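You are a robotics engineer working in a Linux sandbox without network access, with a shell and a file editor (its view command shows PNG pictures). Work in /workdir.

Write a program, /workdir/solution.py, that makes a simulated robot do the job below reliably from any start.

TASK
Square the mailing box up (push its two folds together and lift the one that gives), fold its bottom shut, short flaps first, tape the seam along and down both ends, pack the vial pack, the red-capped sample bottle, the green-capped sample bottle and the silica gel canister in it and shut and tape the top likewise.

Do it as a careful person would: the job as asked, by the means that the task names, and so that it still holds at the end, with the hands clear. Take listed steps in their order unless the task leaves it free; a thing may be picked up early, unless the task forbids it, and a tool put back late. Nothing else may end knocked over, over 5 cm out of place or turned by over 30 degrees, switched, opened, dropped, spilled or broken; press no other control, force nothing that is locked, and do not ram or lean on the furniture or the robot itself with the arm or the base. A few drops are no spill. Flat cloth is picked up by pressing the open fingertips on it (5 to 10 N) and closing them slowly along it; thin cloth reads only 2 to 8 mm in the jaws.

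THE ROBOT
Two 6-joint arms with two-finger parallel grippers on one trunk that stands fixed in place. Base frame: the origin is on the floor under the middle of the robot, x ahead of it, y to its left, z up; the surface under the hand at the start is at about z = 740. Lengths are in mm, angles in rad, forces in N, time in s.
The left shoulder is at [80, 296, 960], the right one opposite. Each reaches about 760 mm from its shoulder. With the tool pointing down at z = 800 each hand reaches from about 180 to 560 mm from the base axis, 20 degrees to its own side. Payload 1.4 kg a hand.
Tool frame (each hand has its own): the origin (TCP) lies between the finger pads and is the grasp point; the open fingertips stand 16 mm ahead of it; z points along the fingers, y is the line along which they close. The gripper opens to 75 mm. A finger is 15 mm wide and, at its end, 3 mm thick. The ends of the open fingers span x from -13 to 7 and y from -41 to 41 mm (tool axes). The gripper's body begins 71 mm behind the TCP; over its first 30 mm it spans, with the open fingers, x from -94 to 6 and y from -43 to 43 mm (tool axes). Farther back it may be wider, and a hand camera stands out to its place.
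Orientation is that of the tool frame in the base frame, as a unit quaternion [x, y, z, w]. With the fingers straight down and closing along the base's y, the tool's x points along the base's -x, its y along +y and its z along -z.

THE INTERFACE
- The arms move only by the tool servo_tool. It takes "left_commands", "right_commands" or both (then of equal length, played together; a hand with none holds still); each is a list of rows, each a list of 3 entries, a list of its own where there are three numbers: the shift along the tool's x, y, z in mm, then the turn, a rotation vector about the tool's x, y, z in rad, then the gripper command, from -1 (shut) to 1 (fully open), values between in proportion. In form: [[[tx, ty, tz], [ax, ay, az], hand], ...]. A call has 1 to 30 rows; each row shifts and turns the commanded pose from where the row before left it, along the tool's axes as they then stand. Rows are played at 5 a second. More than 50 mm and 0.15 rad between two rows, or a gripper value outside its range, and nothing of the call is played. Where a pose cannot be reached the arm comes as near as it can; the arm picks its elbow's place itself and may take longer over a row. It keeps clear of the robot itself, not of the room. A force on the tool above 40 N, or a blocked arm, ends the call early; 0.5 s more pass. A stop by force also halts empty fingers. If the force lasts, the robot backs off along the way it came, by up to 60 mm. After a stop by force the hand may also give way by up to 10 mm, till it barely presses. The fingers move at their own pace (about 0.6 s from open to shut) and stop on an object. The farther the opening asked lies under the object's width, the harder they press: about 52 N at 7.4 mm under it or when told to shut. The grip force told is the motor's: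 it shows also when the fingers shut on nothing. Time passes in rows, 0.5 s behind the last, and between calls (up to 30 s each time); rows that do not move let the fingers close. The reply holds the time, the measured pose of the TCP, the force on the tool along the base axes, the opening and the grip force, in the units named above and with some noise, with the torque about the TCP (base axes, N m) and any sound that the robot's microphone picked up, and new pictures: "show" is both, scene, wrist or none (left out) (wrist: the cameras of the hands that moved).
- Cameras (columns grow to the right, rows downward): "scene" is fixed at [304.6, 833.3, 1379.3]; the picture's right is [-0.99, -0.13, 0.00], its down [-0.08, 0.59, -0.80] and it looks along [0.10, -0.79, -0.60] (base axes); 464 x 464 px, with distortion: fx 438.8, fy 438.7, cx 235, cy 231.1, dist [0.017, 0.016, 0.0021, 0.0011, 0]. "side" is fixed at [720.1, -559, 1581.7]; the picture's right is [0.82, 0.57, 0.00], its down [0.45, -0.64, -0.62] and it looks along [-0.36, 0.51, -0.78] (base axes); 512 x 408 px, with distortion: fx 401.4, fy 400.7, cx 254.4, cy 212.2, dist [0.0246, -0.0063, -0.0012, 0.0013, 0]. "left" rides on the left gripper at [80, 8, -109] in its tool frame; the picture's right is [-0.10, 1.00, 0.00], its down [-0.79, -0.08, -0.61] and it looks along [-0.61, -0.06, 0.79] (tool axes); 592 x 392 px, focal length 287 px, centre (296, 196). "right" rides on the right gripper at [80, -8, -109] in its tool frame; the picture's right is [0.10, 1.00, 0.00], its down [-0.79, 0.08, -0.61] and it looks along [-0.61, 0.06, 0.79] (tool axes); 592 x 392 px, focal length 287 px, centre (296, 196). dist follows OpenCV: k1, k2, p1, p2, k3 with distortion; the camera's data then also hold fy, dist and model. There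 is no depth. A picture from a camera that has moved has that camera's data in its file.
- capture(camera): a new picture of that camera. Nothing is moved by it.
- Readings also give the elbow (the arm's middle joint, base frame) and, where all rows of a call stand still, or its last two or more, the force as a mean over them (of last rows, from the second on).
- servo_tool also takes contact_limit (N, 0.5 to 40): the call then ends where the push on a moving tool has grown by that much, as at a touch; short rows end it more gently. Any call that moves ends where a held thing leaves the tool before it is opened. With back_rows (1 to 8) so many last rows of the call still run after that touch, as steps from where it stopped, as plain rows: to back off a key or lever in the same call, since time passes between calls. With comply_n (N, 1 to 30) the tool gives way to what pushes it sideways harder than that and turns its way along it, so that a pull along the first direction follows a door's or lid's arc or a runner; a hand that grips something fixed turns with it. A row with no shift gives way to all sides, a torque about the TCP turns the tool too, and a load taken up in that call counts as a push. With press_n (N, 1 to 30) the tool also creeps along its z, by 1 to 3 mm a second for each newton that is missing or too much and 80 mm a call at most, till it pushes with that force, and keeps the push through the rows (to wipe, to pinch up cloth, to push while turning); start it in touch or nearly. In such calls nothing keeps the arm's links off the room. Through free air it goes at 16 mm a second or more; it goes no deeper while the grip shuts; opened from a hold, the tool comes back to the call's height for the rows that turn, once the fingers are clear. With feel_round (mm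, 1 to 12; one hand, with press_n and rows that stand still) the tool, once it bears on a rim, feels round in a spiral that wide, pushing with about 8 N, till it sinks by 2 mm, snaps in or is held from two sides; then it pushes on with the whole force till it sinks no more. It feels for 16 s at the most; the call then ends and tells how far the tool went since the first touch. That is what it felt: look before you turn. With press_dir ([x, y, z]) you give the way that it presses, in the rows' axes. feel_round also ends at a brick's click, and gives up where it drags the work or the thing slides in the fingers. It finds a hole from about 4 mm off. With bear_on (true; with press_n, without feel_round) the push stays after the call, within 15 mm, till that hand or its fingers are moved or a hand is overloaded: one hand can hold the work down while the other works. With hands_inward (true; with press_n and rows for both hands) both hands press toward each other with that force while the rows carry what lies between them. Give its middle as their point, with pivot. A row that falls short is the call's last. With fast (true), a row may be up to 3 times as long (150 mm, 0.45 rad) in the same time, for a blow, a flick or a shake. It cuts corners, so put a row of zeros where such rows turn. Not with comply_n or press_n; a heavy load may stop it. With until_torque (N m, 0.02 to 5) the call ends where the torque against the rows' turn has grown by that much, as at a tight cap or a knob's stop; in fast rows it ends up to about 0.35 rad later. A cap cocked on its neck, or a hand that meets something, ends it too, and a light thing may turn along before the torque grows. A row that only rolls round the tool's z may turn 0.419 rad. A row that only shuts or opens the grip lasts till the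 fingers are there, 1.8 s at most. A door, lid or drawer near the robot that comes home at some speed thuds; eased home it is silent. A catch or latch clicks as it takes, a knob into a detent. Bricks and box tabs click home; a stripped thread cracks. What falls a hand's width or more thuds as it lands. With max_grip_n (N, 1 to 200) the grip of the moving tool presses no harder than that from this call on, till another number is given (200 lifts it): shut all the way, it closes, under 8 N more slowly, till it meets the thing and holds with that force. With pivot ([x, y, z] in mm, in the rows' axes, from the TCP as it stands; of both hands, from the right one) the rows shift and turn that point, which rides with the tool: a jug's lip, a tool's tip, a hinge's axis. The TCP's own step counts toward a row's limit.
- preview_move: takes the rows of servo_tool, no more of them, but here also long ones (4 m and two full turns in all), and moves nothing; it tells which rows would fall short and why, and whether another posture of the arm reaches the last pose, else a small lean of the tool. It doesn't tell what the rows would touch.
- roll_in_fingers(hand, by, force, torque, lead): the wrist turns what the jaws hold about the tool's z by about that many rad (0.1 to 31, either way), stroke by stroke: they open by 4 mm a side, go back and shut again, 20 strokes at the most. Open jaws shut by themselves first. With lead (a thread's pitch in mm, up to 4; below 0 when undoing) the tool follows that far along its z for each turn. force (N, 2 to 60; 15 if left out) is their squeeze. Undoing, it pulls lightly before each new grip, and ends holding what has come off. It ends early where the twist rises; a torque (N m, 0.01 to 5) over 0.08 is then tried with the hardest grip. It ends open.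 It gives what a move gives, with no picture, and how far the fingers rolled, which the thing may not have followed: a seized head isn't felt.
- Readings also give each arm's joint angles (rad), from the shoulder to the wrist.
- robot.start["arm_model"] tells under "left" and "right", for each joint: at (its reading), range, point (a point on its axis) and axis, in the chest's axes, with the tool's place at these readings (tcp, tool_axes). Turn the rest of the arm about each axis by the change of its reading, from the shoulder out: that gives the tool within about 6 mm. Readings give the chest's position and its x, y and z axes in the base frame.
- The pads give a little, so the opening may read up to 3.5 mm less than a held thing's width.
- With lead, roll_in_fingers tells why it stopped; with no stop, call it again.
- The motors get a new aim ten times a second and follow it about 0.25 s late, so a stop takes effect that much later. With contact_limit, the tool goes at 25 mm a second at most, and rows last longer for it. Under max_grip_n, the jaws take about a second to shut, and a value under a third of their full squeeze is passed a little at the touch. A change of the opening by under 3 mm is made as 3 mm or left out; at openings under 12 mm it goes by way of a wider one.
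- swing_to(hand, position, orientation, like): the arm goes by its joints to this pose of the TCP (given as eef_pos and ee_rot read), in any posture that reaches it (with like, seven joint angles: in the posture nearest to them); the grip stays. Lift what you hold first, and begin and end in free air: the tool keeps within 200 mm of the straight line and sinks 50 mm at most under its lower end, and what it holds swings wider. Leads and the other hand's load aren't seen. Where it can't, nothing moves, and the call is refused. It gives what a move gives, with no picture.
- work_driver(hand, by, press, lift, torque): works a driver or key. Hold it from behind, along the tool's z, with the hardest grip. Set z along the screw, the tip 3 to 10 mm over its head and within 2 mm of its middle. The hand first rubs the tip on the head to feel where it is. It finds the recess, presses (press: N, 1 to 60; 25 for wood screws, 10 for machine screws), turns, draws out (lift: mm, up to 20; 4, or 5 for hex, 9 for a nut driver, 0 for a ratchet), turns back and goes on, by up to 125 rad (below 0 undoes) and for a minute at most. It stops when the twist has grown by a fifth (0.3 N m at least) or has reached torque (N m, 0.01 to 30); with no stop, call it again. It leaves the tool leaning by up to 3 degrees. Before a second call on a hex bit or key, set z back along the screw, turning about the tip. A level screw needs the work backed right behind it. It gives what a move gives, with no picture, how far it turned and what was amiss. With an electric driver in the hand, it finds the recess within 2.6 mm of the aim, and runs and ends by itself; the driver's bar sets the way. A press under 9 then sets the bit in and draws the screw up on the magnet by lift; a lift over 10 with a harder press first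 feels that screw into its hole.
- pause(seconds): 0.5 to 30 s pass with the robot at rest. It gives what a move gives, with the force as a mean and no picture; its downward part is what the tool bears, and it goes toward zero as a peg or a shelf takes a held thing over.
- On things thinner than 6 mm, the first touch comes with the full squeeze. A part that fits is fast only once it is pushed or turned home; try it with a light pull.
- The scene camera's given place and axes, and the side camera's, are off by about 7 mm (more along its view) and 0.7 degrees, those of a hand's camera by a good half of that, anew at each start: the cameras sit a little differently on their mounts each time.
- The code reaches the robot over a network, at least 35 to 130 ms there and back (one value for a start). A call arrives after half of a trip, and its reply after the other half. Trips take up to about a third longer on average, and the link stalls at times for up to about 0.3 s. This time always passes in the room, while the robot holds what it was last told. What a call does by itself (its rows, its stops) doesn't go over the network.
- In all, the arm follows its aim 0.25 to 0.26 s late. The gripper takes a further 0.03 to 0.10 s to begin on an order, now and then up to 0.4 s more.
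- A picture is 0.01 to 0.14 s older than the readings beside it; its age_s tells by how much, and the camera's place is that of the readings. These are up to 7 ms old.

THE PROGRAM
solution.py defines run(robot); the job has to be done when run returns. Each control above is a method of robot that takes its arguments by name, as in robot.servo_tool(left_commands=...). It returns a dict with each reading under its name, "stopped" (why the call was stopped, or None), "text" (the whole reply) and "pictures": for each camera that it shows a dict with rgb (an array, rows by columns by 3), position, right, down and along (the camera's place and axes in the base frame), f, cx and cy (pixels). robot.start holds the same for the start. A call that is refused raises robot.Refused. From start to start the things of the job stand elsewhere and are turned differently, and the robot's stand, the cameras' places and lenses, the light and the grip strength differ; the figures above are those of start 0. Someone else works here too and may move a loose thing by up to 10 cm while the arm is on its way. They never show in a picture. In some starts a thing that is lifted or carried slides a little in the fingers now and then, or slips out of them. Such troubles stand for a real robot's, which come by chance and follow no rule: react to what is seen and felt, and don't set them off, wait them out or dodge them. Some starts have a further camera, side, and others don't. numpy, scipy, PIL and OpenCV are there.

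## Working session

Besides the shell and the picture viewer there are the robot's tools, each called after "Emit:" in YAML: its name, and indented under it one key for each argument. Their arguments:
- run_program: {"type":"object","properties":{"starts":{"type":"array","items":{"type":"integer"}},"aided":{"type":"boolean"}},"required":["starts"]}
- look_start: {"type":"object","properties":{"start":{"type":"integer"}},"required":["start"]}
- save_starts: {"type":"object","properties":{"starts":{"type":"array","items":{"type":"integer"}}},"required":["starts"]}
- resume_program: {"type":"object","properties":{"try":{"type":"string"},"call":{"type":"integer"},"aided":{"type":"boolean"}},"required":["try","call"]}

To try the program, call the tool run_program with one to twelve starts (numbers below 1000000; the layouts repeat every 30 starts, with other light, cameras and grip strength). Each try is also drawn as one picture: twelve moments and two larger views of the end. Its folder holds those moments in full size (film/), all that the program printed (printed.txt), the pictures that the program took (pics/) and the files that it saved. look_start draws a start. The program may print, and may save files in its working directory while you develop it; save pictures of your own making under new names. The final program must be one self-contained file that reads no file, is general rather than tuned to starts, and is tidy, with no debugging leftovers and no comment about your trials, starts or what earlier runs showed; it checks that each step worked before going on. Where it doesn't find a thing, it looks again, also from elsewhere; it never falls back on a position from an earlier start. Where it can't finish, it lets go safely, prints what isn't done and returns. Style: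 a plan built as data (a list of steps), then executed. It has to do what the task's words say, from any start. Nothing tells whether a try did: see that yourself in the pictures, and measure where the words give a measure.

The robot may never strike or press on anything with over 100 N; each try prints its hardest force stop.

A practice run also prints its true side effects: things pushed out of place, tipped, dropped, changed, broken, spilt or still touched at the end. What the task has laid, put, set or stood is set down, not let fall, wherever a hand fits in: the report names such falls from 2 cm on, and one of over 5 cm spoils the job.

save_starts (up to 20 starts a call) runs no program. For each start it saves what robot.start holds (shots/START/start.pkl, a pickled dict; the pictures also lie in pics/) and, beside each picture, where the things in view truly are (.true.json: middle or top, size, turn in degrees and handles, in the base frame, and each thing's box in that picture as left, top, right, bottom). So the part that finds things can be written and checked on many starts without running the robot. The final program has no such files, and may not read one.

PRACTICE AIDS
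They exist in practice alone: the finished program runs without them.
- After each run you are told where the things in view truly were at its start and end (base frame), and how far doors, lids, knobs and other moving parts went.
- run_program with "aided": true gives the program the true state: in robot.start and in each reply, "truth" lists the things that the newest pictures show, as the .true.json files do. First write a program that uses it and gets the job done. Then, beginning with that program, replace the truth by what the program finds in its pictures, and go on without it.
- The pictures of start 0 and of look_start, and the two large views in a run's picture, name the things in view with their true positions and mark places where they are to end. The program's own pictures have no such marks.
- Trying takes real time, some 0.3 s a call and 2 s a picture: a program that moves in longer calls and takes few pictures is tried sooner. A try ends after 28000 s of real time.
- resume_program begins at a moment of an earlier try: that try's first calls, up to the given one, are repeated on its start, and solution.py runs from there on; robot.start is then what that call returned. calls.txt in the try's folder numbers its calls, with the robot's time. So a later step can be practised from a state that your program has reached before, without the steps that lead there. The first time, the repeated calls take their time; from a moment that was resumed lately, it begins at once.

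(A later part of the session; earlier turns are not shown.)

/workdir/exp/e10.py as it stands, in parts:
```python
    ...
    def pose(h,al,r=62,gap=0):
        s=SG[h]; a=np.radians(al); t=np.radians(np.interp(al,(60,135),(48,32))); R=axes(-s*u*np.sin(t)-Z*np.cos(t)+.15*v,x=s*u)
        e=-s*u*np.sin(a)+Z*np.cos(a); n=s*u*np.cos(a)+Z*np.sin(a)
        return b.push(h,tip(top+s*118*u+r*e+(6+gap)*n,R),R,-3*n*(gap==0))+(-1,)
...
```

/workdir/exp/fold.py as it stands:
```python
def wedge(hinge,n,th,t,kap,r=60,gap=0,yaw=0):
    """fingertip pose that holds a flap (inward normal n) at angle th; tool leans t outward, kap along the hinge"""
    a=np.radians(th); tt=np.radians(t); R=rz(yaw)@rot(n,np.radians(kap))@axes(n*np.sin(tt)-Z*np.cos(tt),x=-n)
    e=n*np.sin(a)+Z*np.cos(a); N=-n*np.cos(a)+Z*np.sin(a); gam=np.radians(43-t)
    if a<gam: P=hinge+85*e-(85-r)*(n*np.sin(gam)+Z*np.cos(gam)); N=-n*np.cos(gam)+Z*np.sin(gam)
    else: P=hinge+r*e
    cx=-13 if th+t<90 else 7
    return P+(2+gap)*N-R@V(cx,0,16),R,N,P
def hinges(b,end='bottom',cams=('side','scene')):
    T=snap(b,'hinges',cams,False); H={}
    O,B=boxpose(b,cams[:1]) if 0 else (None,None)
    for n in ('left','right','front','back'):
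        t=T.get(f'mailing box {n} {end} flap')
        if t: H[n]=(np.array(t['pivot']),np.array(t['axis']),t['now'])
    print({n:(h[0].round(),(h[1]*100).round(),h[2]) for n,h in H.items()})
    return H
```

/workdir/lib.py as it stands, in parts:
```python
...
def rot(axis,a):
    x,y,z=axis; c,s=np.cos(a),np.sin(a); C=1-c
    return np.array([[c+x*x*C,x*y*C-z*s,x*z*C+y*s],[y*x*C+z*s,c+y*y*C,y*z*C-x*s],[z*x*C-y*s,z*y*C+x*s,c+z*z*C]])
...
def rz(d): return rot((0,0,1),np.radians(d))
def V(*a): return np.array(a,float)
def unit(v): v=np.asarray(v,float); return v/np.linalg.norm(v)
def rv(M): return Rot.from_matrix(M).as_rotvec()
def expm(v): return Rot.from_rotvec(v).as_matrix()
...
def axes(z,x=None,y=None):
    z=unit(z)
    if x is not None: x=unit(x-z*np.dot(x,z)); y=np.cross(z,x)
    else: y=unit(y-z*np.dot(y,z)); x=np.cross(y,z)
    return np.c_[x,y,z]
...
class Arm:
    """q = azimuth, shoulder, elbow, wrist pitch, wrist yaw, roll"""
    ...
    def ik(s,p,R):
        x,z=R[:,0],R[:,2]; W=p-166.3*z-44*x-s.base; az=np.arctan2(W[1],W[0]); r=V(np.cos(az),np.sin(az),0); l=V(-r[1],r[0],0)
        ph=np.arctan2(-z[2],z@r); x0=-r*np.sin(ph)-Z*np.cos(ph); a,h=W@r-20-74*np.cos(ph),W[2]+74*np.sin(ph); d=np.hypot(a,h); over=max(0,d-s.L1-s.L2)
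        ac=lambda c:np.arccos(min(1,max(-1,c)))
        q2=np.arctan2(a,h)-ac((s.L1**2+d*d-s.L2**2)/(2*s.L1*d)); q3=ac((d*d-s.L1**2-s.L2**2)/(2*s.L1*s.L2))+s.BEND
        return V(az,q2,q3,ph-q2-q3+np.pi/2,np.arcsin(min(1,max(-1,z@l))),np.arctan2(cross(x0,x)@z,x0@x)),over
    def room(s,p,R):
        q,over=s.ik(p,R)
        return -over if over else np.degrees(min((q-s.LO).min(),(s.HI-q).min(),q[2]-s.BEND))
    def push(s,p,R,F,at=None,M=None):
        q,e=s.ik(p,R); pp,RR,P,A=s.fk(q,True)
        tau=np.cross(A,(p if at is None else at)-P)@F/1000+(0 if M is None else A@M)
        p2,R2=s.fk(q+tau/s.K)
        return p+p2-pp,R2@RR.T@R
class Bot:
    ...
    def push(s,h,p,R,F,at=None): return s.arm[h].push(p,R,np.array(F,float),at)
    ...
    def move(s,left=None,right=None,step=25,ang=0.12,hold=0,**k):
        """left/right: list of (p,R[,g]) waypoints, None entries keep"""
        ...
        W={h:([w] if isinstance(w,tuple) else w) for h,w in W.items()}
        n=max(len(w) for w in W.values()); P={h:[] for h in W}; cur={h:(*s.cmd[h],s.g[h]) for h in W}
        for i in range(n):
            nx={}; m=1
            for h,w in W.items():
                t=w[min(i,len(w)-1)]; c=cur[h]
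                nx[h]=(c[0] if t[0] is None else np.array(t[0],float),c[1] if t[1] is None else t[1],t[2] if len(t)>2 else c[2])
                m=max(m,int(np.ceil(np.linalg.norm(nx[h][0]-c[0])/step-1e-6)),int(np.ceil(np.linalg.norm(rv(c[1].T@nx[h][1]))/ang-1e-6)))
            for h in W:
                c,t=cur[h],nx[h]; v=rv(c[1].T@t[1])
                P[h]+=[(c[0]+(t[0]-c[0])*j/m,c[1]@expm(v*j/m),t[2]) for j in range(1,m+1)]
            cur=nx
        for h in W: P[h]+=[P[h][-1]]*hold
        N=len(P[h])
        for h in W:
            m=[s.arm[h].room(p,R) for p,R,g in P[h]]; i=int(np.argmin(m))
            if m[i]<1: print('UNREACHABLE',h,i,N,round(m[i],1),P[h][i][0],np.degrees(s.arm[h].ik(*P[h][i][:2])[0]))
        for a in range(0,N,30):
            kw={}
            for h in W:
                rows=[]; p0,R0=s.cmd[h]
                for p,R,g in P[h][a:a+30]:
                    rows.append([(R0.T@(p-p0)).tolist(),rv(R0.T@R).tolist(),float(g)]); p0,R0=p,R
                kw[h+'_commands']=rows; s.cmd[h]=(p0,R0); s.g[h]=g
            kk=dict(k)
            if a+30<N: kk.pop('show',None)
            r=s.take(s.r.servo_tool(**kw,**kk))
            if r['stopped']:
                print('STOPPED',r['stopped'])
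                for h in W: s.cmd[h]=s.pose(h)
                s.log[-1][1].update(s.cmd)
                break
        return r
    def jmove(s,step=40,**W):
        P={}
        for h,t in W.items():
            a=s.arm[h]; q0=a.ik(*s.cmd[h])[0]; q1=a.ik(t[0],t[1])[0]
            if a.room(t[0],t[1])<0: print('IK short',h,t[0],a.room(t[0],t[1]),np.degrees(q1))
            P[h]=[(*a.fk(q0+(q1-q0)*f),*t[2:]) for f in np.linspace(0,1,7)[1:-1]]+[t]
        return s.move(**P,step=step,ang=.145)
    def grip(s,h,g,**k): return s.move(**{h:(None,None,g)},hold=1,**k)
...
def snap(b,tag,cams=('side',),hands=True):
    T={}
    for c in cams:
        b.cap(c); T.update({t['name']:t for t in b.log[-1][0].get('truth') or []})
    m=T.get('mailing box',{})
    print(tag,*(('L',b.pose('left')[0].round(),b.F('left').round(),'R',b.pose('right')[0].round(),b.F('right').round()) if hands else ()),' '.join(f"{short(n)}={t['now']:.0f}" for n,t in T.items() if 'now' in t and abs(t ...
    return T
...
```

Emit:
resume_program:
  try: "019_start0"
  call: 73
  aided: true

```text
start 0: the program ran to its end; ended at 110 s after 24 calls; force stops 0; side effects: post carton right bottom is still touched; picture: runs/022_start0/film.png
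truly, at the start (base frame, mm): mailing box middle [427.0, 32.0, 742.0], turned -87.0 degrees; vial pack middle [358.0, 258.0, 759.0], turned -87.0 degrees; mailing box inside top [383.0, 30.0, 828.0], turned -87.0 degrees; red-capped sample bottle middle [301.0, -331.0, 775.0], turned -74.0 degrees; green-capped sample bottle middle [554.0, 244.0, 775.0], turned 61.0 degrees; silica gel canister middle [598.0, 375.0, 761.0], turned -93.0 degrees; mailing box back bottom flap middle [341.0, -142.0, 752.0], turned to 0.0 degrees (shut 90.0, open 0.0); mailing box right bottom flap middle [347.0, -177.0, 745.0], turned to -0.0 degrees (shut 90.0, open 0.0); mailing box back wall middle [435.0, -138.0, 752.0], turned to 178.0 degrees (shut 90.0, open 0.0); mailing box right wall middle [437.0, -173.0, 745.0], turned to 2.0 degrees (shut 90.0, open 0.0); mailing box front bottom flap middle [333.0, 28.0, 742.0], turned to 0.0 degrees (shut 90.0, open 0.0); mailing box left bottom flap middle [336.0, 63.0, 749.0], turned to 0.0 degrees (shut 90.0, open 0.0); mailing box left wall middle [426.0, 67.0, 749.0], turned to 2.0 degrees (shut 90.0, open 0.0); mailing box back top flap middle [529.0, -133.0, 752.0], turned to 0.0 degrees (shut 90.0, open 0.0); mailing box right top flap middle [527.0, -169.0, 745.0], turned to -0.0 degrees (shut 90.0, open 0.0); mailing box front top flap middle [521.0, 36.0, 742.0], turned to 0.0 degrees (shut 90.0, open 0.0)
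truly, at the end (base frame, mm): mailing box middle [343.0, -107.0, 876.0], turned -5.0 degrees; vial pack middle [358.0, 258.0, 759.0], turned -87.0 degrees; red-capped sample bottle middle [301.0, -331.0, 775.0], turned -74.0 degrees; green-capped sample bottle middle [554.0, 245.0, 775.0], turned 62.0 degrees; silica gel canister middle [598.0, 375.0, 761.0], turned -93.0 degrees; mailing box right bottom flap middle [503.0, -41.0, 966.0], turned to 11.6 degrees (shut 90.0, open 0.0); mailing box back bottom flap middle [435.0, 43.0, 970.0], turned to -3.4 degrees (shut 90.0, open 0.0); mailing box left bottom flap middle [272.0, -24.0, 966.0], turned to 6.8 degrees (shut 90.0, open 0.0); mailing box front bottom flap middle [343.0, -108.0, 970.0], turned to -1.4 degrees (shut 90.0, open 0.0); mailing box right wall middle [510.0, -45.0, 876.0], turned to 62.8 degrees (shut 90.0, open 0.0); mailing box back wall middle [435.0, 40.0, 876.0], turned to 117.2 degrees (shut 90.0, open 0.0); mailing box left wall middle [268.0, -22.0, 876.0], turned to 62.8 degrees (shut 90.0, open 0.0); mailing box right top flap middle [510.0, -46.0, 787.0], turned to -0.0 degrees (shut 90.0, open 0.0); mailing box left top flap middle [269.0, -22.0, 787.0], turned to 1.1 degrees (shut 90.0, open 0.0); mailing box back top flap middle [434.0, 40.0, 783.0], turned to 0.3 degrees (shut 90.0, open 0.0); mailing box front top flap middle [343.0, -107.0, 783.0], turned to -0.0 degrees (shut 90.0, open 0.0)
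truly, parts that move: mailing box back bottom flap turns from 90 (shut) to 0 (open) degrees: 0 at the start, -14.7 to 3.9 on the way, -3.4 at the end; mailing box right bottom flap turns from 90 (shut) to 0 (open) degrees: -0 at the start, -0 to 35 on the way, 11.6 at the end; mailing box back wall turns from 90 (shut) to 0 (open) degrees: 178 at the start, 97.9 to 178 on the way, 117.2 at the end; mailing box right wall turns from 90 (shut) to 0 (open) degrees: 2 at the start, 2 to 82.1 on the way, 62.8 at the end; mailing box front bottom flap turns from 90 (shut) to 0 (open) degrees: 0 at the start, -7.6 to 1.1 on the way, -1.4 at the end; mailing box left bottom flap turns from 90 (shut) to 0 (open) degrees: 0 at the start, 0 to 23.5 on the way, 6.8 at the end; mailing box left wall turns from 90 (shut) to 0 (open) degrees: 2 at the start, 2 to 82.1 on the way, 62.8 at the end; mailing box back top flap turns from 90 (shut) to 0 (open) degrees: 0 at the start, 0 to 6.6 on the way, 0.3 at the end
hinges bw=98 lw=82 rw=82 [354.0, -96.0, 876.0] -46.0 90
{'left': (array([339.,  43., 923.]), array([81., 59.,  0.]), 0.0), 'right': (array([ 508., -133.,  923.]), array([-81., -59.,   0.]), -0.0), 'front': (array([354., -96., 927.]), array([-69.,  72.,   0.]), 1.1), 'back': (array([494.,   6., 927.]), array([ 69., -72.,   0.]), -0.9)}
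[423.5 -45.  923. ] [-0.7  0.7  0. ]
 t86.1 l p[ 456.6   73.1 1060.1] dp[ 0.4 -0.9 -5.3] dR[0.  0.5 0.3] F[-0.8  0.2 -1.1] w37.7 g0.1  
[15, 22, 31, 41, 47, 58, 65, 65, 65, 64]
 t86.1 r p[ 351.3 -299.1  978.6] dp[ 1.3  0.9 -1.4] dR[ 0.3  0.2 -0.2] F[ 0.8 -0.8 -0.1] w75.0 g0.0  
[20, 21, 21, 20, 21, 19, 16, 18, 19, 19]
UNREACHABLE right 17 18 0.6 [ 534.2 -181.5 1059.1] [  15.1   38.5   35.9   87.4   11.6 -100.5]
ready L [ 314.   77. 1012.] [2. 0. 1.] R [ 527. -174. 1009.] [5. 1. 3.] rw=82 lw=82 bw=98 [354.0, -96.0, 876.0] -46.0 90
th10 L [ 336.   48. 1004.] [-4.  4.  2.] R [ 507. -145.  999.] [ 2. -2.  3.] rbf=13 lbf=13 rw=82 lw=82 bw=98 [353.0, -95.0, 876.0] -46.0 90
th25 L [344.  38. 992.] [-1.  2.  3.] R [ 500. -131.  992.] [ 5. -2.  4.] rbf=26 lbf=19 rw=77 lw=77 fbf=-2 bbf=-4 bw=103 [352.0, -96.0, 876.0] -46.0 90
th45 L [343.  46. 964.] [-3.  4.  2.] R [ 498. -135.  978.] [ 4. -4.  5.] lbf=20 rbf=28 lw=77 rw=77 fbf=-2 bbf=-5 bw=103 [352.0, -96.0, 876.0] -46.0 90
th70 L [337.  48. 944.] [-2.  6.  9.] R [ 505. -133.  970.] [ 5. -8.  6.] rbf=29 lbf=24 lw=76 rw=76 bbf=-5 fbf=-4 bw=104 [352.0, -96.0, 876.0] -46.0 90
th90 L [337.  54. 931.] [-10.  13.  17.] R [ 510. -135.  963.] [ 1. -8. 10.] rbf=30 lbf=20 lw=76 rw=76 bbf=-6 fbf=-3 bw=104 btf=3 [354.0, -94.0, 876.0] -45.0 90
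th115 L [341.  52. 927.] [-11.  16.  23.] R [ 522. -134.  958.] [ 2. -8. 13.] rbf=32 lbf=21 lw=75 rw=75 bbf=-7 fbf=-4 bw=105 ftf=-4 btf=6 [361.0, -94.0, 876.0] -44.0 90
th135 L [342.  53. 926.] [-10.  14.  27.] R [ 527. -135.  953.] [-1. -8. 15.] rbf=35 lbf=22 lw=75 rw=75 bbf=-8 fbf=-4 bw=105 ftf=-4 btf=7 [363.0, -93.0, 876.0] -44.0 90
back L [349.  22. 955.] [-5.  6. -1.] R [ 498. -113.  971.] [ 3. -4.  1.] rbf=22 lbf=13 rw=46 lw=46 bbf=-14 fbf=-8 bw=134 [329.0, -107.0, 876.0] -16.0 90
hinges rbf=12 bbf=-3 lbf=7 rw=63 bw=117 lw=63 [343.0, -107.0, 876.0] -5.0 90
{'left': (array([268., -22., 923.]), array([54., 84.,  0.]), 6.8), 'right': (array([510., -46., 923.]), array([-54., -84.,   0.]), 11.6), 'front': (array([ 343., -107.,  927.]), array([-100.,    9.,    0.]), -1.4), 'back': (array([435.,  40., 927.]), array([100.,  -9.,   0.]), -3.4)}
```

```bash
cd /workdir; ./pic 22 side 4 1.0 130,0,430,300 1:9
```

```text
8
```

View /workdir/tmp/m.png

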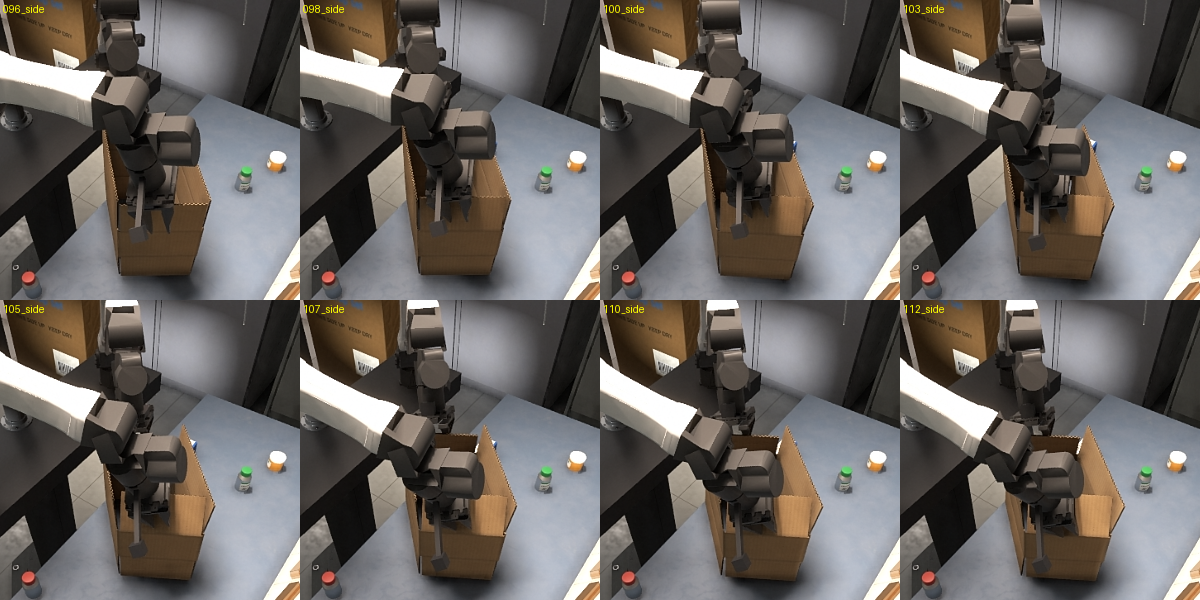

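```bash
cd /workdir; cat >> exp/fold.py <<'E'
def foldpair(b,cfg,top=135,r=68,verbose=True,g=0.2,lead=16):
    tl=lambda th:np.interp(th,(0,45,90,135),(15,28,40,32))
    def at(h,th,gap=0,F=0):
        hg,nn,kap=cfg[h]; p,R,N,P=wedge(hg,nn,th,tl(th),kap,r,gap)
        return b.push(h,p,R,-F*N,P)+(g,)
    grid=np.arange(-10,160,2.)
    tab={h:np.array([at(h,t)[0] for t in grid]) for h in cfg}
    meas=lambda h:grid[np.argmin(np.linalg.norm(tab[h]-b.pose(h)[0],axis=1))]
    for h in cfg: print([round(b.arm[h].room(*at(h,th,0,5)[:2])) for th in range(0,136,15)])
    b.jmove(**{h:(at(h,0,30)[0]+15*Z,at(h,0,30)[1],g) for h in cfg})
    b.move(**{h:at(h,0,12) for h in cfg},step=12); snap(b,'ready')
    F={h:2. for h in cfg}; th=0
    for i in range(22):
        b.move(**{h:at(h,th,0,F[h]) for h in cfg},step=8,hold=1); m={h:meas(h) for h in cfg}
        if verbose: snap(b,f'th{th:.0f} m{list(m.values())} F{np.array(list(F.values()))}'.replace('np.float64',''))
        for h in cfg: F[h]=float(np.clip(F[h]+.2*(th-m[h]),1,14))
        if min(m.values())>top-6: break
        th=min(top,np.mean(list(m.values()))+lead)
    b.move(**{h:[at(h,t,3) for t in range(int(th),69,-15)] for h in cfg},step=12,hold=1); snap(b,f'back')
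    b.move(**{h:(b.cmd[h][0]+50*Z-20*cfg[h][1],None) for h in cfg})
E
cat > exp/e11.py <<'E'
def main(b):
    H=hinges(b)
    O=(H['left'][0]+H['right'][0])/2; d=rz(131)@V(1,0,0)
    foldpair(b,{'left':(O+120*d,-d,5),'right':(O-120*d,d,-20)})
    hinges(b)
E
cat exp/fold.py exp/e11.py > tmp/x.py; ./mk tmp/x.py 19 73
```

```text
/workdir/runs/019_start0 None 73 86.1 s capture
```

Emit:
resume_program:
  try: "019_start0"
  call: 73
  aided: true

```text
start 0: the program ran to its end; ended at 113 s after 28 calls; force stops 0; side effects: none; picture: runs/023_start0/film.png
truly, at the start (base frame, mm): mailing box middle [427.0, 32.0, 742.0], turned -87.0 degrees; vial pack middle [358.0, 258.0, 759.0], turned -87.0 degrees; mailing box inside top [383.0, 30.0, 828.0], turned -87.0 degrees; red-capped sample bottle middle [301.0, -331.0, 775.0], turned -74.0 degrees; green-capped sample bottle middle [554.0, 244.0, 775.0], turned 61.0 degrees; silica gel canister middle [598.0, 375.0, 761.0], turned -93.0 degrees; mailing box back bottom flap middle [341.0, -142.0, 752.0], turned to 0.0 degrees (shut 90.0, open 0.0); mailing box right bottom flap middle [347.0, -177.0, 745.0], turned to -0.0 degrees (shut 90.0, open 0.0); mailing box back wall middle [435.0, -138.0, 752.0], turned to 178.0 degrees (shut 90.0, open 0.0); mailing box right wall middle [437.0, -173.0, 745.0], turned to 2.0 degrees (shut 90.0, open 0.0); mailing box front bottom flap middle [333.0, 28.0, 742.0], turned to 0.0 degrees (shut 90.0, open 0.0); mailing box left bottom flap middle [336.0, 63.0, 749.0], turned to 0.0 degrees (shut 90.0, open 0.0); mailing box left wall middle [426.0, 67.0, 749.0], turned to 2.0 degrees (shut 90.0, open 0.0); mailing box back top flap middle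 [529.0, -133.0, 752.0], turned to 0.0 degrees (shut 90.0, open 0.0); mailing box right top flap middle [527.0, -169.0, 745.0], turned to -0.0 degrees (shut 90.0, open 0.0); mailing box front top flap middle [521.0, 36.0, 742.0], turned to 0.0 degrees (shut 90.0, open 0.0)
truly, at the end (base frame, mm): mailing box middle [342.0, -29.0, 876.0], turned -34.0 degrees; vial pack middle [358.0, 258.0, 759.0], turned -87.0 degrees; mailing box inside top [390.0, 43.0, 921.0], turned -34.0 degrees; red-capped sample bottle middle [301.0, -331.0, 775.0], turned -74.0 degrees; green-capped sample bottle middle [554.0, 245.0, 775.0], turned 62.0 degrees; silica gel canister middle [598.0, 375.0, 761.0], turned -93.0 degrees; mailing box right bottom flap middle [506.0, -38.0, 966.0], turned to -0.5 degrees (shut 90.0, open 0.0); mailing box back bottom flap middle [468.0, 91.0, 970.0], turned to -0.9 degrees (shut 90.0, open 0.0); mailing box front bottom flap middle [342.0, -28.0, 970.0], turned to 1.4 degrees (shut 90.0, open 0.0); mailing box right wall middle [506.0, -37.0, 876.0], turned to 76.9 degrees (shut 90.0, open 0.0); mailing box back wall middle [468.0, 90.0, 876.0], turned to 103.1 degrees (shut 90.0, open 0.0); mailing box left bottom flap middle [303.0, 100.0, 966.0], turned to -1.0 degrees (shut 90.0, open 0.0); mailing box right top flap middle [505.0, -38.0, 787.0], turned to -0.0 degrees (shut 90.0, open 0.0); mailing box left wall middle [304.0, 99.0, 876.0], turned to 76.9 degrees (shut 90.0, open 0.0); mailing box back top flap middle [467.0, 89.0, 783.0], turned to 1.3 degrees (shut 90.0, open 0.0); mailing box front top flap middle [342.0, -28.0, 783.0], turned to 0.6 degrees (shut 90.0, open 0.0)
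truly, parts that move: mailing box back bottom flap turns from 90 (shut) to 0 (open) degrees: 0 at the start, -0.9 to 0 on the way, -0.9 at the end; mailing box right bottom flap turns from 90 (shut) to 0 (open) degrees: -0 at the start, -0.5 to 0.2 on the way, -0.5 at the end; mailing box back wall turns from 90 (shut) to 0 (open) degrees: 178 at the start, 97.9 to 178 on the way, 103.1 at the end; mailing box right wall turns from 90 (shut) to 0 (open) degrees: 2 at the start, 2 to 82.1 on the way, 76.9 at the end; mailing box front bottom flap turns from 90 (shut) to 0 (open) degrees: 0 at the start, 0 to 1.5 on the way, 1.4 at the end; mailing box left bottom flap turns from 90 (shut) to 0 (open) degrees: 0 at the start, -1 to 0.9 on the way, -1 at the end; mailing box left wall turns from 90 (shut) to 0 (open) degrees: 2 at the start, 2 to 82.1 on the way, 76.9 at the end; mailing box back top flap turns from 90 (shut) to 0 (open) degrees: 0 at the start, 0 to 1.7 on the way, 1.3 at the end
.  2.8] L [ 459.    3. 1015.] [2. 0. 1.] R [ 446. -188.  954.] [ 3. -0.  1.] rw=77 bw=103 lw=77 [357.0, -86.0, 876.0] -42.0 90
UNREACHABLE right 0 6 -0.1 [ 467.1 -109.   970.3] [  17.    33.2   65.7   79.    35.  -118.1]
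th65 m[(64.0), (58.0)] F[1. 4.] L [ 477.  -19. 1008.] [-2.  2. -1.] R [ 452. -154.  950.] [ 2. -0.  2.] rw=73 bw=107 lw=73 [361.0, -64.0, 876.0] -38.0 90
UNREACHABLE right 2 4 -1.6 [446.1 -97.5 936.6] [  17.6   34.4   72.4   76.6   39.4 -119.6]
th77 m[(70.0), (92.0)] F[1.2 5.4] L [481. -24. 994.] [ 4. -3.  4.] R [ 442. -143.  938.] [-2. -1. -0.] rw=71 bw=109 lw=71 [359.0, -57.0, 876.0] -38.0 90
UNREACHABLE right 4 6 -3.6 [454.9 -97.  922.9] [  16.6   35.2   74.9   72.3   41.4 -121.6]
th97 m[(82.0), (112.0)] F[2.6 2.4] L [477. -24. 962.] [0. 0. 2.] R [ 436. -142.  923.] [ 2. -0.  0.] rw=72 bw=108 lw=72 [359.0, -55.0, 876.0] -37.0 90
UNREACHABLE right 0 7 -3.3 [455.6 -97.1 920.9] [  16.7   35.    75.7   71.2   41.1 -121.3]
th113 m[(100.0), (118.0)] F[5.6 1. ] L [462. -15. 925.] [1. 0. 1.] R [ 432. -138.  915.] [ 1. -0.  1.] rw=73 bw=107 lw=73 [358.0, -48.0, 876.0] -35.0 90
UNREACHABLE right 0 6 -1.7 [459.9 -98.5 908.1] [  17.    33.8   80.2   64.9   39.2 -119.7]
th125 m[(116.0), (124.0)] F[8.2 1. ] L [442.   1. 897.] [ 1. -0.  1.] R [ 423. -138.  904.] [-0. -1.  1.] rw=75 bw=105 lw=75 [350.0, -36.0, 876.0] -34.0 90
UNREACHABLE right 0 5 -0.9 [ 465.  -104.1  896.1] [  16.9   33.7   82.6   61.    37.2 -118.9]
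th135 m[(132.0), (128.0)] F[10.   1.2] L [424.  18. 878.] [-4.  3. -1.] R [ 414. -138.  896.] [-0.  0. -0.] bw=105 rw=75 lw=75 [338.0, -24.0, 876.0] -34.0 90
UNREACHABLE right 0 2 -0.6 [ 471.7 -114.4  885.2] [  16.3   34.1   83.9   58.6   34.6 -118.6]
th135 m[(134.0), (130.0)] F[10.6  2.6] L [421.  21. 875.] [-1. -0. -0.] R [ 407. -140.  892.] [1. 1. 1.] bw=105 rw=75 lw=75 [336.0, -22.0, 876.0] -34.0 90
UNREACHABLE right 14 18 -5.0 [456.5 -91.7 943.7] [  16.3   35.3   71.1   76.1   43.9 -123. ]
back L [ 479.  -26. 1004.] [-1.  0. -0.] R [ 454. -159.  950.] [2. 0. 1.] rw=77 bw=103 lw=77 [342.0, -29.0, 876.0] -34.0 90
UNREACHABLE right 2 3 -5.1 [ 471.2 -108.7 1011.5] [  14.8   38.1   49.8   92.9   40.5 -123.1]
hinges rw=77 bw=103 lw=77 [342.0, -29.0, 876.0] -34.0 90
{'left': (array([304.,  99., 923.]), array([73., 68.,  0.]), -1.0), 'right': (array([505., -38., 923.]), array([-73., -68.,   0.]), -0.5), 'front': (array([342., -29., 927.]), array([-83.,  56.,   0.]), 1.4), 'back': (array([468.,  90., 927.]), array([ 83., -56.,   0.]), -0.9)}
```

```bash
cd /workdir; head -14 runs/023_start0/printed.txt | cut -c1-260
```

```text
hinges bw=98 lw=82 rw=82 [354.0, -96.0, 876.0] -46.0 90
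{'left': (array([339.,  43., 923.]), array([81., 59.,  0.]), 0.0), 'right': (array([ 508., -133.,  923.]), array([-81., -59.,   0.]), -0.0), 'front': (array([354., -96., 927.]), array([-69.,  72.,   0.]), 1.1), 'back': (array([494.,   6., 927.]), array([ 69., 
[26, 31, 38, 44, 48, 55, 63, 61, 60, 58]
[1, 1, 1, 0, 1, -1, -5, -2, -1, 0]
IK short right [ 533.8 -178.2 1034.4] -6.436970833876246 [  10.9   43.7   32.1   94.4   22.9 -120.8]
UNREACHABLE right 17 18 -6.4 [ 533.8 -178.2 1034.4] [  10.9   43.7   32.1   94.4   22.9 -120.8]
  TXT right hand out of reach, approached as far as the arm can: row 7 (row 7: joint 4 at its end (1 is at the shoulder); short by 7.0 mm and 0.07 rad)
UNREACHABLE right 0 3 -2.1 [ 530.4 -174.2 1026.6] [  11.5   40.2   40.2   89.5   22.8 -120.1]
ready L [ 410.   55. 1036.] [1. 0. 0.] R [ 419. -265.  967.] [ 4. -1.  2.] lw=82 rw=82 bw=98 [354.0, -96.0, 876.0] -46.0 90
UNREACHABLE right 0 5 -0.5 [ 519.4 -162.6 1008.3] [  13.2   35.3   52.9   81.7   22.9 -118.5]
th0 m[(60.0), (-4.0)] F[2. 2.] L [ 424.   40. 1031.] [-2.  2. -1.] R [ 425. -241.  966.] [-3.  0. -1.] rw=82 bw=98 lw=82 [354.0, -96.0, 876.0] -46.0 90
UNREACHABLE right 7 9 -0.2 [ 471.9 -112.4  973.7] [  16.7   33.5   64.3   79.5   34.3 -118.2]
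th44 m[(60.0), (38.0)] F[1.  2.8] L [ 459.    3. 1015.] [2. 0. 1.] R [ 446. -188.  954.] [ 3. -0.  1.] rw=77 bw=103 lw=77 [357.0, -86.0, 876.0] -42.0 90
UNREACHABLE right 0 6 -0.1 [ 467.1 -109.   970.3] [  17.    33.2   65.7   79.    35.  -118.1]
```

```bash
cd /workdir; python3 - <<'E'
s=open('lib.py').read()
s=s.replace("if m[i]<1: print('UNREACHABLE',h,i,N,round(m[i],1),P[h][i][0],np.degrees(s.arm[h].ik(*P[h][i][:2])[0]))","if m[i]<.5: raise RuntimeError(f'UNREACHABLE {h} {i} {N} {m[i]:.1f} {P[h][i][0]} {np.degrees(s.arm[h].ik(*P[h][i][:2])[0])}')")
open('lib.py','w').write(s)
E
cat > exp/fold2.py <<'E'
def onflap(hinge,n,th,t,kap,r=68,gap=0):
    """both fingertips on the outer face of a flap at angle th; the tool leans t outward and is turned kap about the flap's normal"""
    a=np.radians(th); tt=np.radians(t); e=n*np.sin(a)+Z*np.cos(a); N=-n*np.cos(a)+Z*np.sin(a)
    R=rot(N,np.radians(kap))@axes(n*np.sin(tt)-Z*np.cos(tt),x=-n); gam=np.radians(43-t); P=hinge+r*e
    if a<gam: P=P+N*(85-r)*np.tan(gam-a)
    return P+(2+gap)*N-R@V(np.interp(th+t,(80,100),(-13,7)),0,16),R,N,hinge+r*e
E
cat > tmp/s.py <<'E'
exec(open('lib.py').read()); exec(open('exp/fold2.py').read())
A={'left':Arm(V(60,300,959.8)),'right':Arm(V(60,-300,959.8))}
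tl=lambda th:np.interp(th,(0,45,90,135),(15,28,40,32))
for zh in (923,842):
 for c in ((425,-45),(440,-40),(440,0),(460,-40)):
  for az in (110,120,130):
    d=rz(az)@V(1,0,0); O=V(*c,zh); out=[]
    for h,hg,n in(('left',O+120*d,-d),('right',O-120*d,d)):
        row=[]
        for th in (0,45,90,135):
            best=max((min(A[h].room(*onflap(hg,n,th,tl(th),k,68,25*(th==0))[:2]),25)-abs(k)*.2,k) for k in range(-30,31,5))
            row.append(f"{best[0]+abs(best[1])*.2:.0f}@{best[1]}")
        out.append(' '.join(row))
    print(zh,c,az,'|',' | '.join(out))
E
python3 tmp/s.py
```

```text
923 (425, -45) 110 | 25@-10 25@0 25@0 25@0 | 19@20 8@15 25@-15 25@-5
923 (425, -45) 120 | 24@-10 25@0 25@0 25@0 | 8@15 -4@-5 25@-25 25@-15
923 (425, -45) 130 | 22@-5 25@0 25@0 25@0 | -2@20 -6@10 20@-30 25@-30
923 (440, -40) 110 | 24@-10 25@0 25@0 25@0 | 19@20 9@20 25@-15 25@-5
923 (440, -40) 120 | 24@-10 25@0 25@0 25@0 | 9@20 -3@5 25@-25 25@-15
923 (440, -40) 130 | 25@-20 25@0 25@0 25@0 | -2@20 -6@20 17@-30 25@-30
923 (440, 0) 110 | 25@-10 25@0 25@0 25@0 | 25@25 10@20 25@-15 25@-5
923 (440, 0) 120 | 25@-10 25@0 25@0 25@0 | 14@20 -4@10 25@-25 25@-10
923 (440, 0) 130 | 24@-10 25@0 25@0 25@0 | 3@25 -1@30 19@-30 25@-20
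923 (460, -40) 110 | 25@-15 25@0 25@0 25@0 | 19@20 4@20 25@-20 25@-10
923 (460, -40) 120 | 25@-15 25@0 25@0 25@0 | 8@20 -4@15 25@-30 25@-15
923 (460, -40) 130 | 25@-20 25@0 25@0 25@0 | -2@20 -10@30 12@-30 25@-30
842 (425, -45) 110 | 25@0 25@0 25@0 25@0 | 19@10 20@5 25@0 25@0
842 (425, -45) 120 | 25@0 25@0 25@0 25@0 | 9@5 10@5 25@-10 25@-15
842 (425, -45) 130 | 25@0 25@0 25@0 25@0 | -0@10 -2@5 25@-25 25@-30
842 (440, -40) 110 | 25@0 25@0 25@0 25@0 | 20@10 17@5 25@-5 25@0
842 (440, -40) 120 | 25@0 25@0 25@0 25@0 | 9@10 6@5 25@-15 25@-15
842 (440, -40) 130 | 25@0 25@0 25@0 25@0 | -0@10 -1@0 25@-25 25@-30
842 (440, 0) 110 | 25@0 25@0 25@0 25@0 | 25@10 22@10 25@0 25@0
842 (440, 0) 120 | 25@0 25@0 25@0 25@0 | 15@10 10@10 24@-10 24@-5
842 (440, 0) 130 | 25@0 25@0 25@0 25@0 | 4@15 -4@5 25@-25 25@-20
842 (460, -40) 110 | 25@0 25@0 25@0 25@0 | 19@10 16@10 25@-5 25@0
842 (460, -40) 120 | 25@0 25@0 25@0 25@0 | 9@10 4@10 24@-15 25@-15
842 (460, -40) 130 | 25@0 25@0 25@0 25@0 | -2@10 -4@10 25@-30 25@-30
```

```bash
cd /workdir; cat >> exp/fold2.py <<'E'
def hinges(b,end='bottom',cams=('side','scene')):
    T=snap(b,'hinges',cams,False); H={}
    for n in ('left','right','front','back'):
        t=T.get(f'mailing box {n} {end} flap')
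        if t: H[n]=(np.array(t['pivot']),np.array(t['axis']),t['now'])
    return H
def frame(H):
    O=(H['front'][0]+H['back'][0])/2; d=H['front'][1]*np.sign(H['front'][1][1]); print('O',O,'az',np.degrees(np.arctan2(d[1],d[0])).round()); return O,unit(d*[1,1,0])
def foldpair(b,cfg,top=135,r=68,verbose=True,g=0.2,lead=16):
    tl=lambda th:np.interp(th,(0,45,90,135),(12,24,38,32))
    def at(h,th,gap=0,F=0):
        hg,nn,kap=cfg[h]; p,R,N,P=onflap(hg,nn,th,tl(th),np.interp(th,(0,45,90,135),kap),r,gap)
        return b.push(h,p,R,-F*N,P)+(g,)
    grid=np.arange(-10,160,2.)
    tab={h:np.array([at(h,t)[0] for t in grid]) for h in cfg}
    meas=lambda h:float(grid[np.argmin(np.linalg.norm(tab[h]-b.pose(h)[0],axis=1))])
    for h in cfg: print([round(b.arm[h].room(*at(h,th,0,5)[:2])) for th in range(0,136,15)])
    b.jmove(**{h:(at(h,0,30)[0]+15*Z,at(h,0,30)[1],g) for h in cfg})
    b.move(**{h:at(h,0,12) for h in cfg},step=12); snap(b,'ready')
    F={h:2. for h in cfg}; th=0
    for i in range(22):
        b.move(**{h:at(h,th,0,F[h]) for h in cfg},step=8,hold=1); m={h:meas(h) for h in cfg}
        if verbose: snap(b,f'th{th:.0f} m{list(m.values())} F{np.array(list(F.values()))}',hands=False)
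        for h in cfg: F[h]=float(np.clip(F[h]+.2*(th-m[h]),1,14))
        if min(m.values())>top-6: break
        th=min(top,np.mean(list(m.values()))+lead)
    b.move(**{h:[at(h,t,3) for t in range(int(th),79,-15)] for h in cfg},step=12,hold=1); snap(b,f'back')
    b.move(**{h:(b.cmd[h][0]+40*Z-20*cfg[h][1],None) for h in cfg})
E
cat > exp/e11.py <<'E'
def main(b):
    H=hinges(b); O,d=frame(H); p,R=b.cmd['left']
    c=V(425,-20,O[2])
    b.move(left=[(O+(c-O)*f+rz(-26*f)@(p-O)+5*Z,rz(-26*f)@R) for f in (0,.5,1)],step=10); b.move(left=(b.cmd['left'][0]-5*Z,None),hold=1)
    b.grip('left',0); p,R=b.cmd['left']; b.move(left=(p-60*R[:,2]+10*Z,R),step=15); b.move(left=(V(400,230,1040),None))
    H=hinges(b); O,d=frame(H); O[2]-=4
    foldpair(b,{'left':(O+120*d,-d,(0,0,0,0)),'right':(O-120*d,d,(10,5,-10,-5))})
    hinges(b)
E
cat exp/fold2.py exp/e11.py > tmp/x.py; ./mk tmp/x.py 19 68
```

```text
/workdir/runs/019_start0 None 68 82.6 s capture
```

Emit:
resume_program:
  try: "019_start0"
  call: 68
  aided: true

```text
start 0: the program crashed; ended at 87 s after 5 calls; force stops 0; side effects: none; picture: runs/024_start0/film.png
truly, at the start (base frame, mm): mailing box middle [427.0, 32.0, 742.0], turned -87.0 degrees; vial pack middle [358.0, 258.0, 759.0], turned -87.0 degrees; mailing box inside top [383.0, 30.0, 828.0], turned -87.0 degrees; red-capped sample bottle middle [301.0, -331.0, 775.0], turned -74.0 degrees; green-capped sample bottle middle [554.0, 244.0, 775.0], turned 61.0 degrees; silica gel canister middle [598.0, 375.0, 761.0], turned -93.0 degrees; mailing box back bottom flap middle [341.0, -142.0, 752.0], turned to 0.0 degrees (shut 90.0, open 0.0); mailing box right bottom flap middle [347.0, -177.0, 745.0], turned to -0.0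 degrees (shut 90.0, open 0.0); mailing box back wall middle [435.0, -138.0, 752.0], turned to 178.0 degrees (shut 90.0, open 0.0); mailing box right wall middle [437.0, -173.0, 745.0], turned to 2.0 degrees (shut 90.0, open 0.0); mailing box front bottom flap middle [333.0, 28.0, 742.0], turned to 0.0 degrees (shut 90.0, open 0.0); mailing box left bottom flap middle [336.0, 63.0, 749.0], turned to 0.0 degrees (shut 90.0, open 0.0); mailing box left wall middle [426.0, 67.0, 749.0], turned to 2.0 degrees (shut 90.0, open 0.0); mailing box back top flap middle [529.0, -133.0, 752.0], turned to 0.0 degrees (shut 90.0, open 0.0); mailing box right top flap middle [527.0, -169.0, 745.0], turned to -0.0 degrees (shut 90.0, open 0.0); mailing box front top flap middle [521.0, 36.0, 742.0], turned to 0.0 degrees (shut 90.0, open 0.0)
truly, at the end (base frame, mm): mailing box middle [360.0, -51.0, 876.0], turned -72.0 degrees; vial pack middle [358.0, 258.0, 759.0], turned -87.0 degrees; mailing box inside top [442.0, -23.0, 921.0], turned -72.0 degrees; red-capped sample bottle middle [301.0, -331.0, 775.0], turned -74.0 degrees; green-capped sample bottle middle [554.0, 245.0, 775.0], turned 62.0 degrees; silica gel canister middle [598.0, 375.0, 761.0], turned -93.0 degrees; mailing box back bottom flap middle [528.0, -9.0, 970.0], turned to 0.4 degrees (shut 90.0, open 0.0); mailing box left bottom flap middle [406.0, 86.0, 966.0], turned to 0.0 degrees (shut 90.0, open 0.0); mailing box back wall middle [528.0, -9.0, 876.0], turned to 94.7 degrees (shut 90.0, open 0.0); mailing box left wall middle [406.0, 86.0, 876.0], turned to 85.3 degrees (shut 90.0, open 0.0); mailing box front bottom flap middle [360.0, -50.0, 970.0], turned to 1.1 degrees (shut 90.0, open 0.0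); mailing box right bottom flap middle [482.0, -145.0, 966.0], turned to -0.0 degrees (shut 90.0, open 0.0); mailing box right wall middle [482.0, -145.0, 876.0], turned to 85.3 degrees (shut 90.0, open 0.0); mailing box back top flap middle [527.0, -9.0, 783.0], turned to 1.3 degrees (shut 90.0, open 0.0); mailing box left top flap middle [406.0, 85.0, 787.0], turned to 1.2 degrees (shut 90.0, open 0.0); mailing box front top flap middle [361.0, -50.0, 783.0], turned to 1.5 degrees (shut 90.0, open 0.0)
truly, parts that move: mailing box back bottom flap turns from 90 (shut) to 0 (open) degrees: 0 at the start, 0 to 4.6 on the way, 0.4 at the end; mailing box right bottom flap turns from 90 (shut) to 0 (open) degrees: -0 at the start, -0 to -0 on the way, -0 at the end; mailing box back wall turns from 90 (shut) to 0 (open) degrees: 178 at the start, 94.2 to 178 on the way, 94.7 at the end; mailing box right wall turns from 90 (shut) to 0 (open) degrees: 2 at the start, 2 to 85.8 on the way, 85.3 at the end; mailing box front bottom flap turns from 90 (shut) to 0 (open) degrees: 0 at the start, 0 to 1.1 on the way, 1.1 at the end; mailing box left bottom flap turns from 90 (shut) to 0 (open) degrees: 0 at the start, 0 to 0 on the way, 0 at the end; mailing box left wall turns from 90 (shut) to 0 (open) degrees: 2 at the start, 2 to 85.8 on the way, 85.3 at the end; mailing box back top flap turns from 90 (shut) to 0 (open) degrees: 0 at the start, 0 to 3.7 on the way, 1.3 at the end
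hinges bbf=4 bw=98 lw=82 rw=82 btf=4 [357.0, -94.0, 887.0] -46.0 94
O [429.5 -40.  932.5] az 134.0
Traceback (most recent call last):
  File "solution.py", line 130, in run
    try: main(b)
         ~~~~^^^
  File "solution.py", line 194, in main
    b.grip('left',0); p,R=b.cmd['left']; b.move(left=(p-60*R[:,2]+10*Z,R),step=15); b.move(left=(V(400,230,1040),None))
                                         ~~~~~~^^^^^^^^^^^^^^^^^^^^^^^^^^^^^^^^^^^
  File "solution.py", line 91, in move
    if m[i]<.5: raise RuntimeError(f'UNREACHABLE {h} {i} {N} {m[i]:.1f} {P[h][i][0]} {np.degrees(s.arm[h].ik(*P[h][i][:2])[0])}')
                ^^^^^^^^^^^^^^^^^^^^^^^^^^^^^^^^^^^^^^^^^^^^^^^^^^^^^^^^^^^^^^^^^^^^^^^^^^^^^^^^^^^^^^^^^^^^^^^^^^^^^^^^^^^^^^^^^
RuntimeError: UNREACHABLE left 4 5 -7.0 [ 500.7   65.8 1046.9] [-23.7  52.4  13.8  90.9 -22.9  42.6]
```

```bash
cd /workdir; python3 - <<'E'
s=open('lib.py').read()
s=s.replace("d=np.hypot(a,h); over=max(0,d-s.L1-s.L2)","d=np.hypot(a,h); over=d-s.L1-s.L2")
s=s.replace("""        return -over if over else np.degrees(min((q-s.LO).min(),(s.HI-q).min(),q[2]-s.BEND))
""","""        return min(np.degrees(min((q-s.LO).min(),(s.HI-q).min())),-over)
    def slack(s,p,R):
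        q,over=s.ik(p,R); return np.r_[np.degrees(np.minimum(q-s.LO,s.HI-q)),-over]
    def fit(s,p,R,least=2.5):
        for _ in range(25):
            m=s.slack(p,R); i=int(np.argmin(m))
            if m[i]>=least-.05: break
            nudge=lambda v:(p+v[:3],expm(v[3:]*.02)@R)
            g=np.array([s.slack(*nudge(e*.01))[i]-m[i] for e in np.eye(6)])/.01
            v=g*(least-m[i])/(g@g+1e-6); p,R=nudge(v*min(1,15/np.linalg.norm(v)))
        return p,R
""")
a=s.index("        for h in W:\n            m=[s.arm[h].room"); e=s.index("        for a in range(0,N,30):")
s=s[:a]+"""        for h in W:
            Q=[(*s.arm[h].fit(p,R),g) for p,R,g in P[h]]
            dv=[(np.linalg.norm(a[0]-c[0]),np.degrees(np.linalg.norm(rv(a[1].T@c[1])))) for a,c in zip(Q,P[h])]
            if np.max(dv)>2: print('FIT',h,np.max(dv,0),'end',np.array(dv[-1]))
            P[h]=Q
        for h in W:
            i=0
            while i<len(P[h]):
                a=P[h][i-1] if i else s.cmd[h]; c=P[h][i]; v=rv(a[1].T@c[1])
                if np.linalg.norm(v)>(.44 if k.get('fast') else .149) or np.linalg.norm(c[0]-a[0])>(149 if k.get('fast') else 49.5):
                    for o in W:
                        a=P[o][i-1] if i else s.cmd[o]; c=P[o][i]; P[o].insert(i,(*s.arm[o].fit((a[0]+c[0])/2,a[1]@expm(rv(a[1].T@c[1])/2),1.5),c[2]))
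                    if len(P[h])>N+200: raise RuntimeError('path breaks')
                else: i+=1
        N=len(P[h])
"""+s[e:]
s=s.replace("            if r['stopped']:\n","            if r['stopped'] or 'out of reach' in r['text']:\n")
s=s.replace("            if a.room(t[0],t[1])<0: print('IK short',h,t[0],a.room(t[0],t[1]),np.degrees(q1))\n","            q1=a.ik(*a.fit(t[0],t[1]))[0]\n")
open('lib.py','w').write(s)
E
python3 - <<'E'
exec(open('/workdir/lib.py').read())
import time
A=Arm(V(60,300,959.8)); t=time.time()
for p,R in ((V(500,65,1047),D),(V(600,100,900),D),(V(300,300,1100),rz(130)@D)):
    p2,R2=A.fit(p,R); print(A.room(p,R),A.room(p2,R2),p2-p,np.degrees(rv(R2@R.T)))
print(time.time()-t)
E
cat exp/fold2.py exp/e11.py > tmp/x.py; ./mk tmp/x.py 19 68
```

```text
-96.63512377524495 3.7053977157341365 [-4.4  2.1 -3.3] [-12.7 -22.7   2.3]
-107.73467907855041 2.964923099369969 [-4.5  1.5 -1.5] [ -8.8 -24.3   1.6]
-16.143182796787762 2.50057100322062 [ 0.3  0.4 -3.3] [ -1.  -17.9  -2. ]
0.02171945571899414
/workdir/runs/019_start0 None 68 82.6 s capture
```

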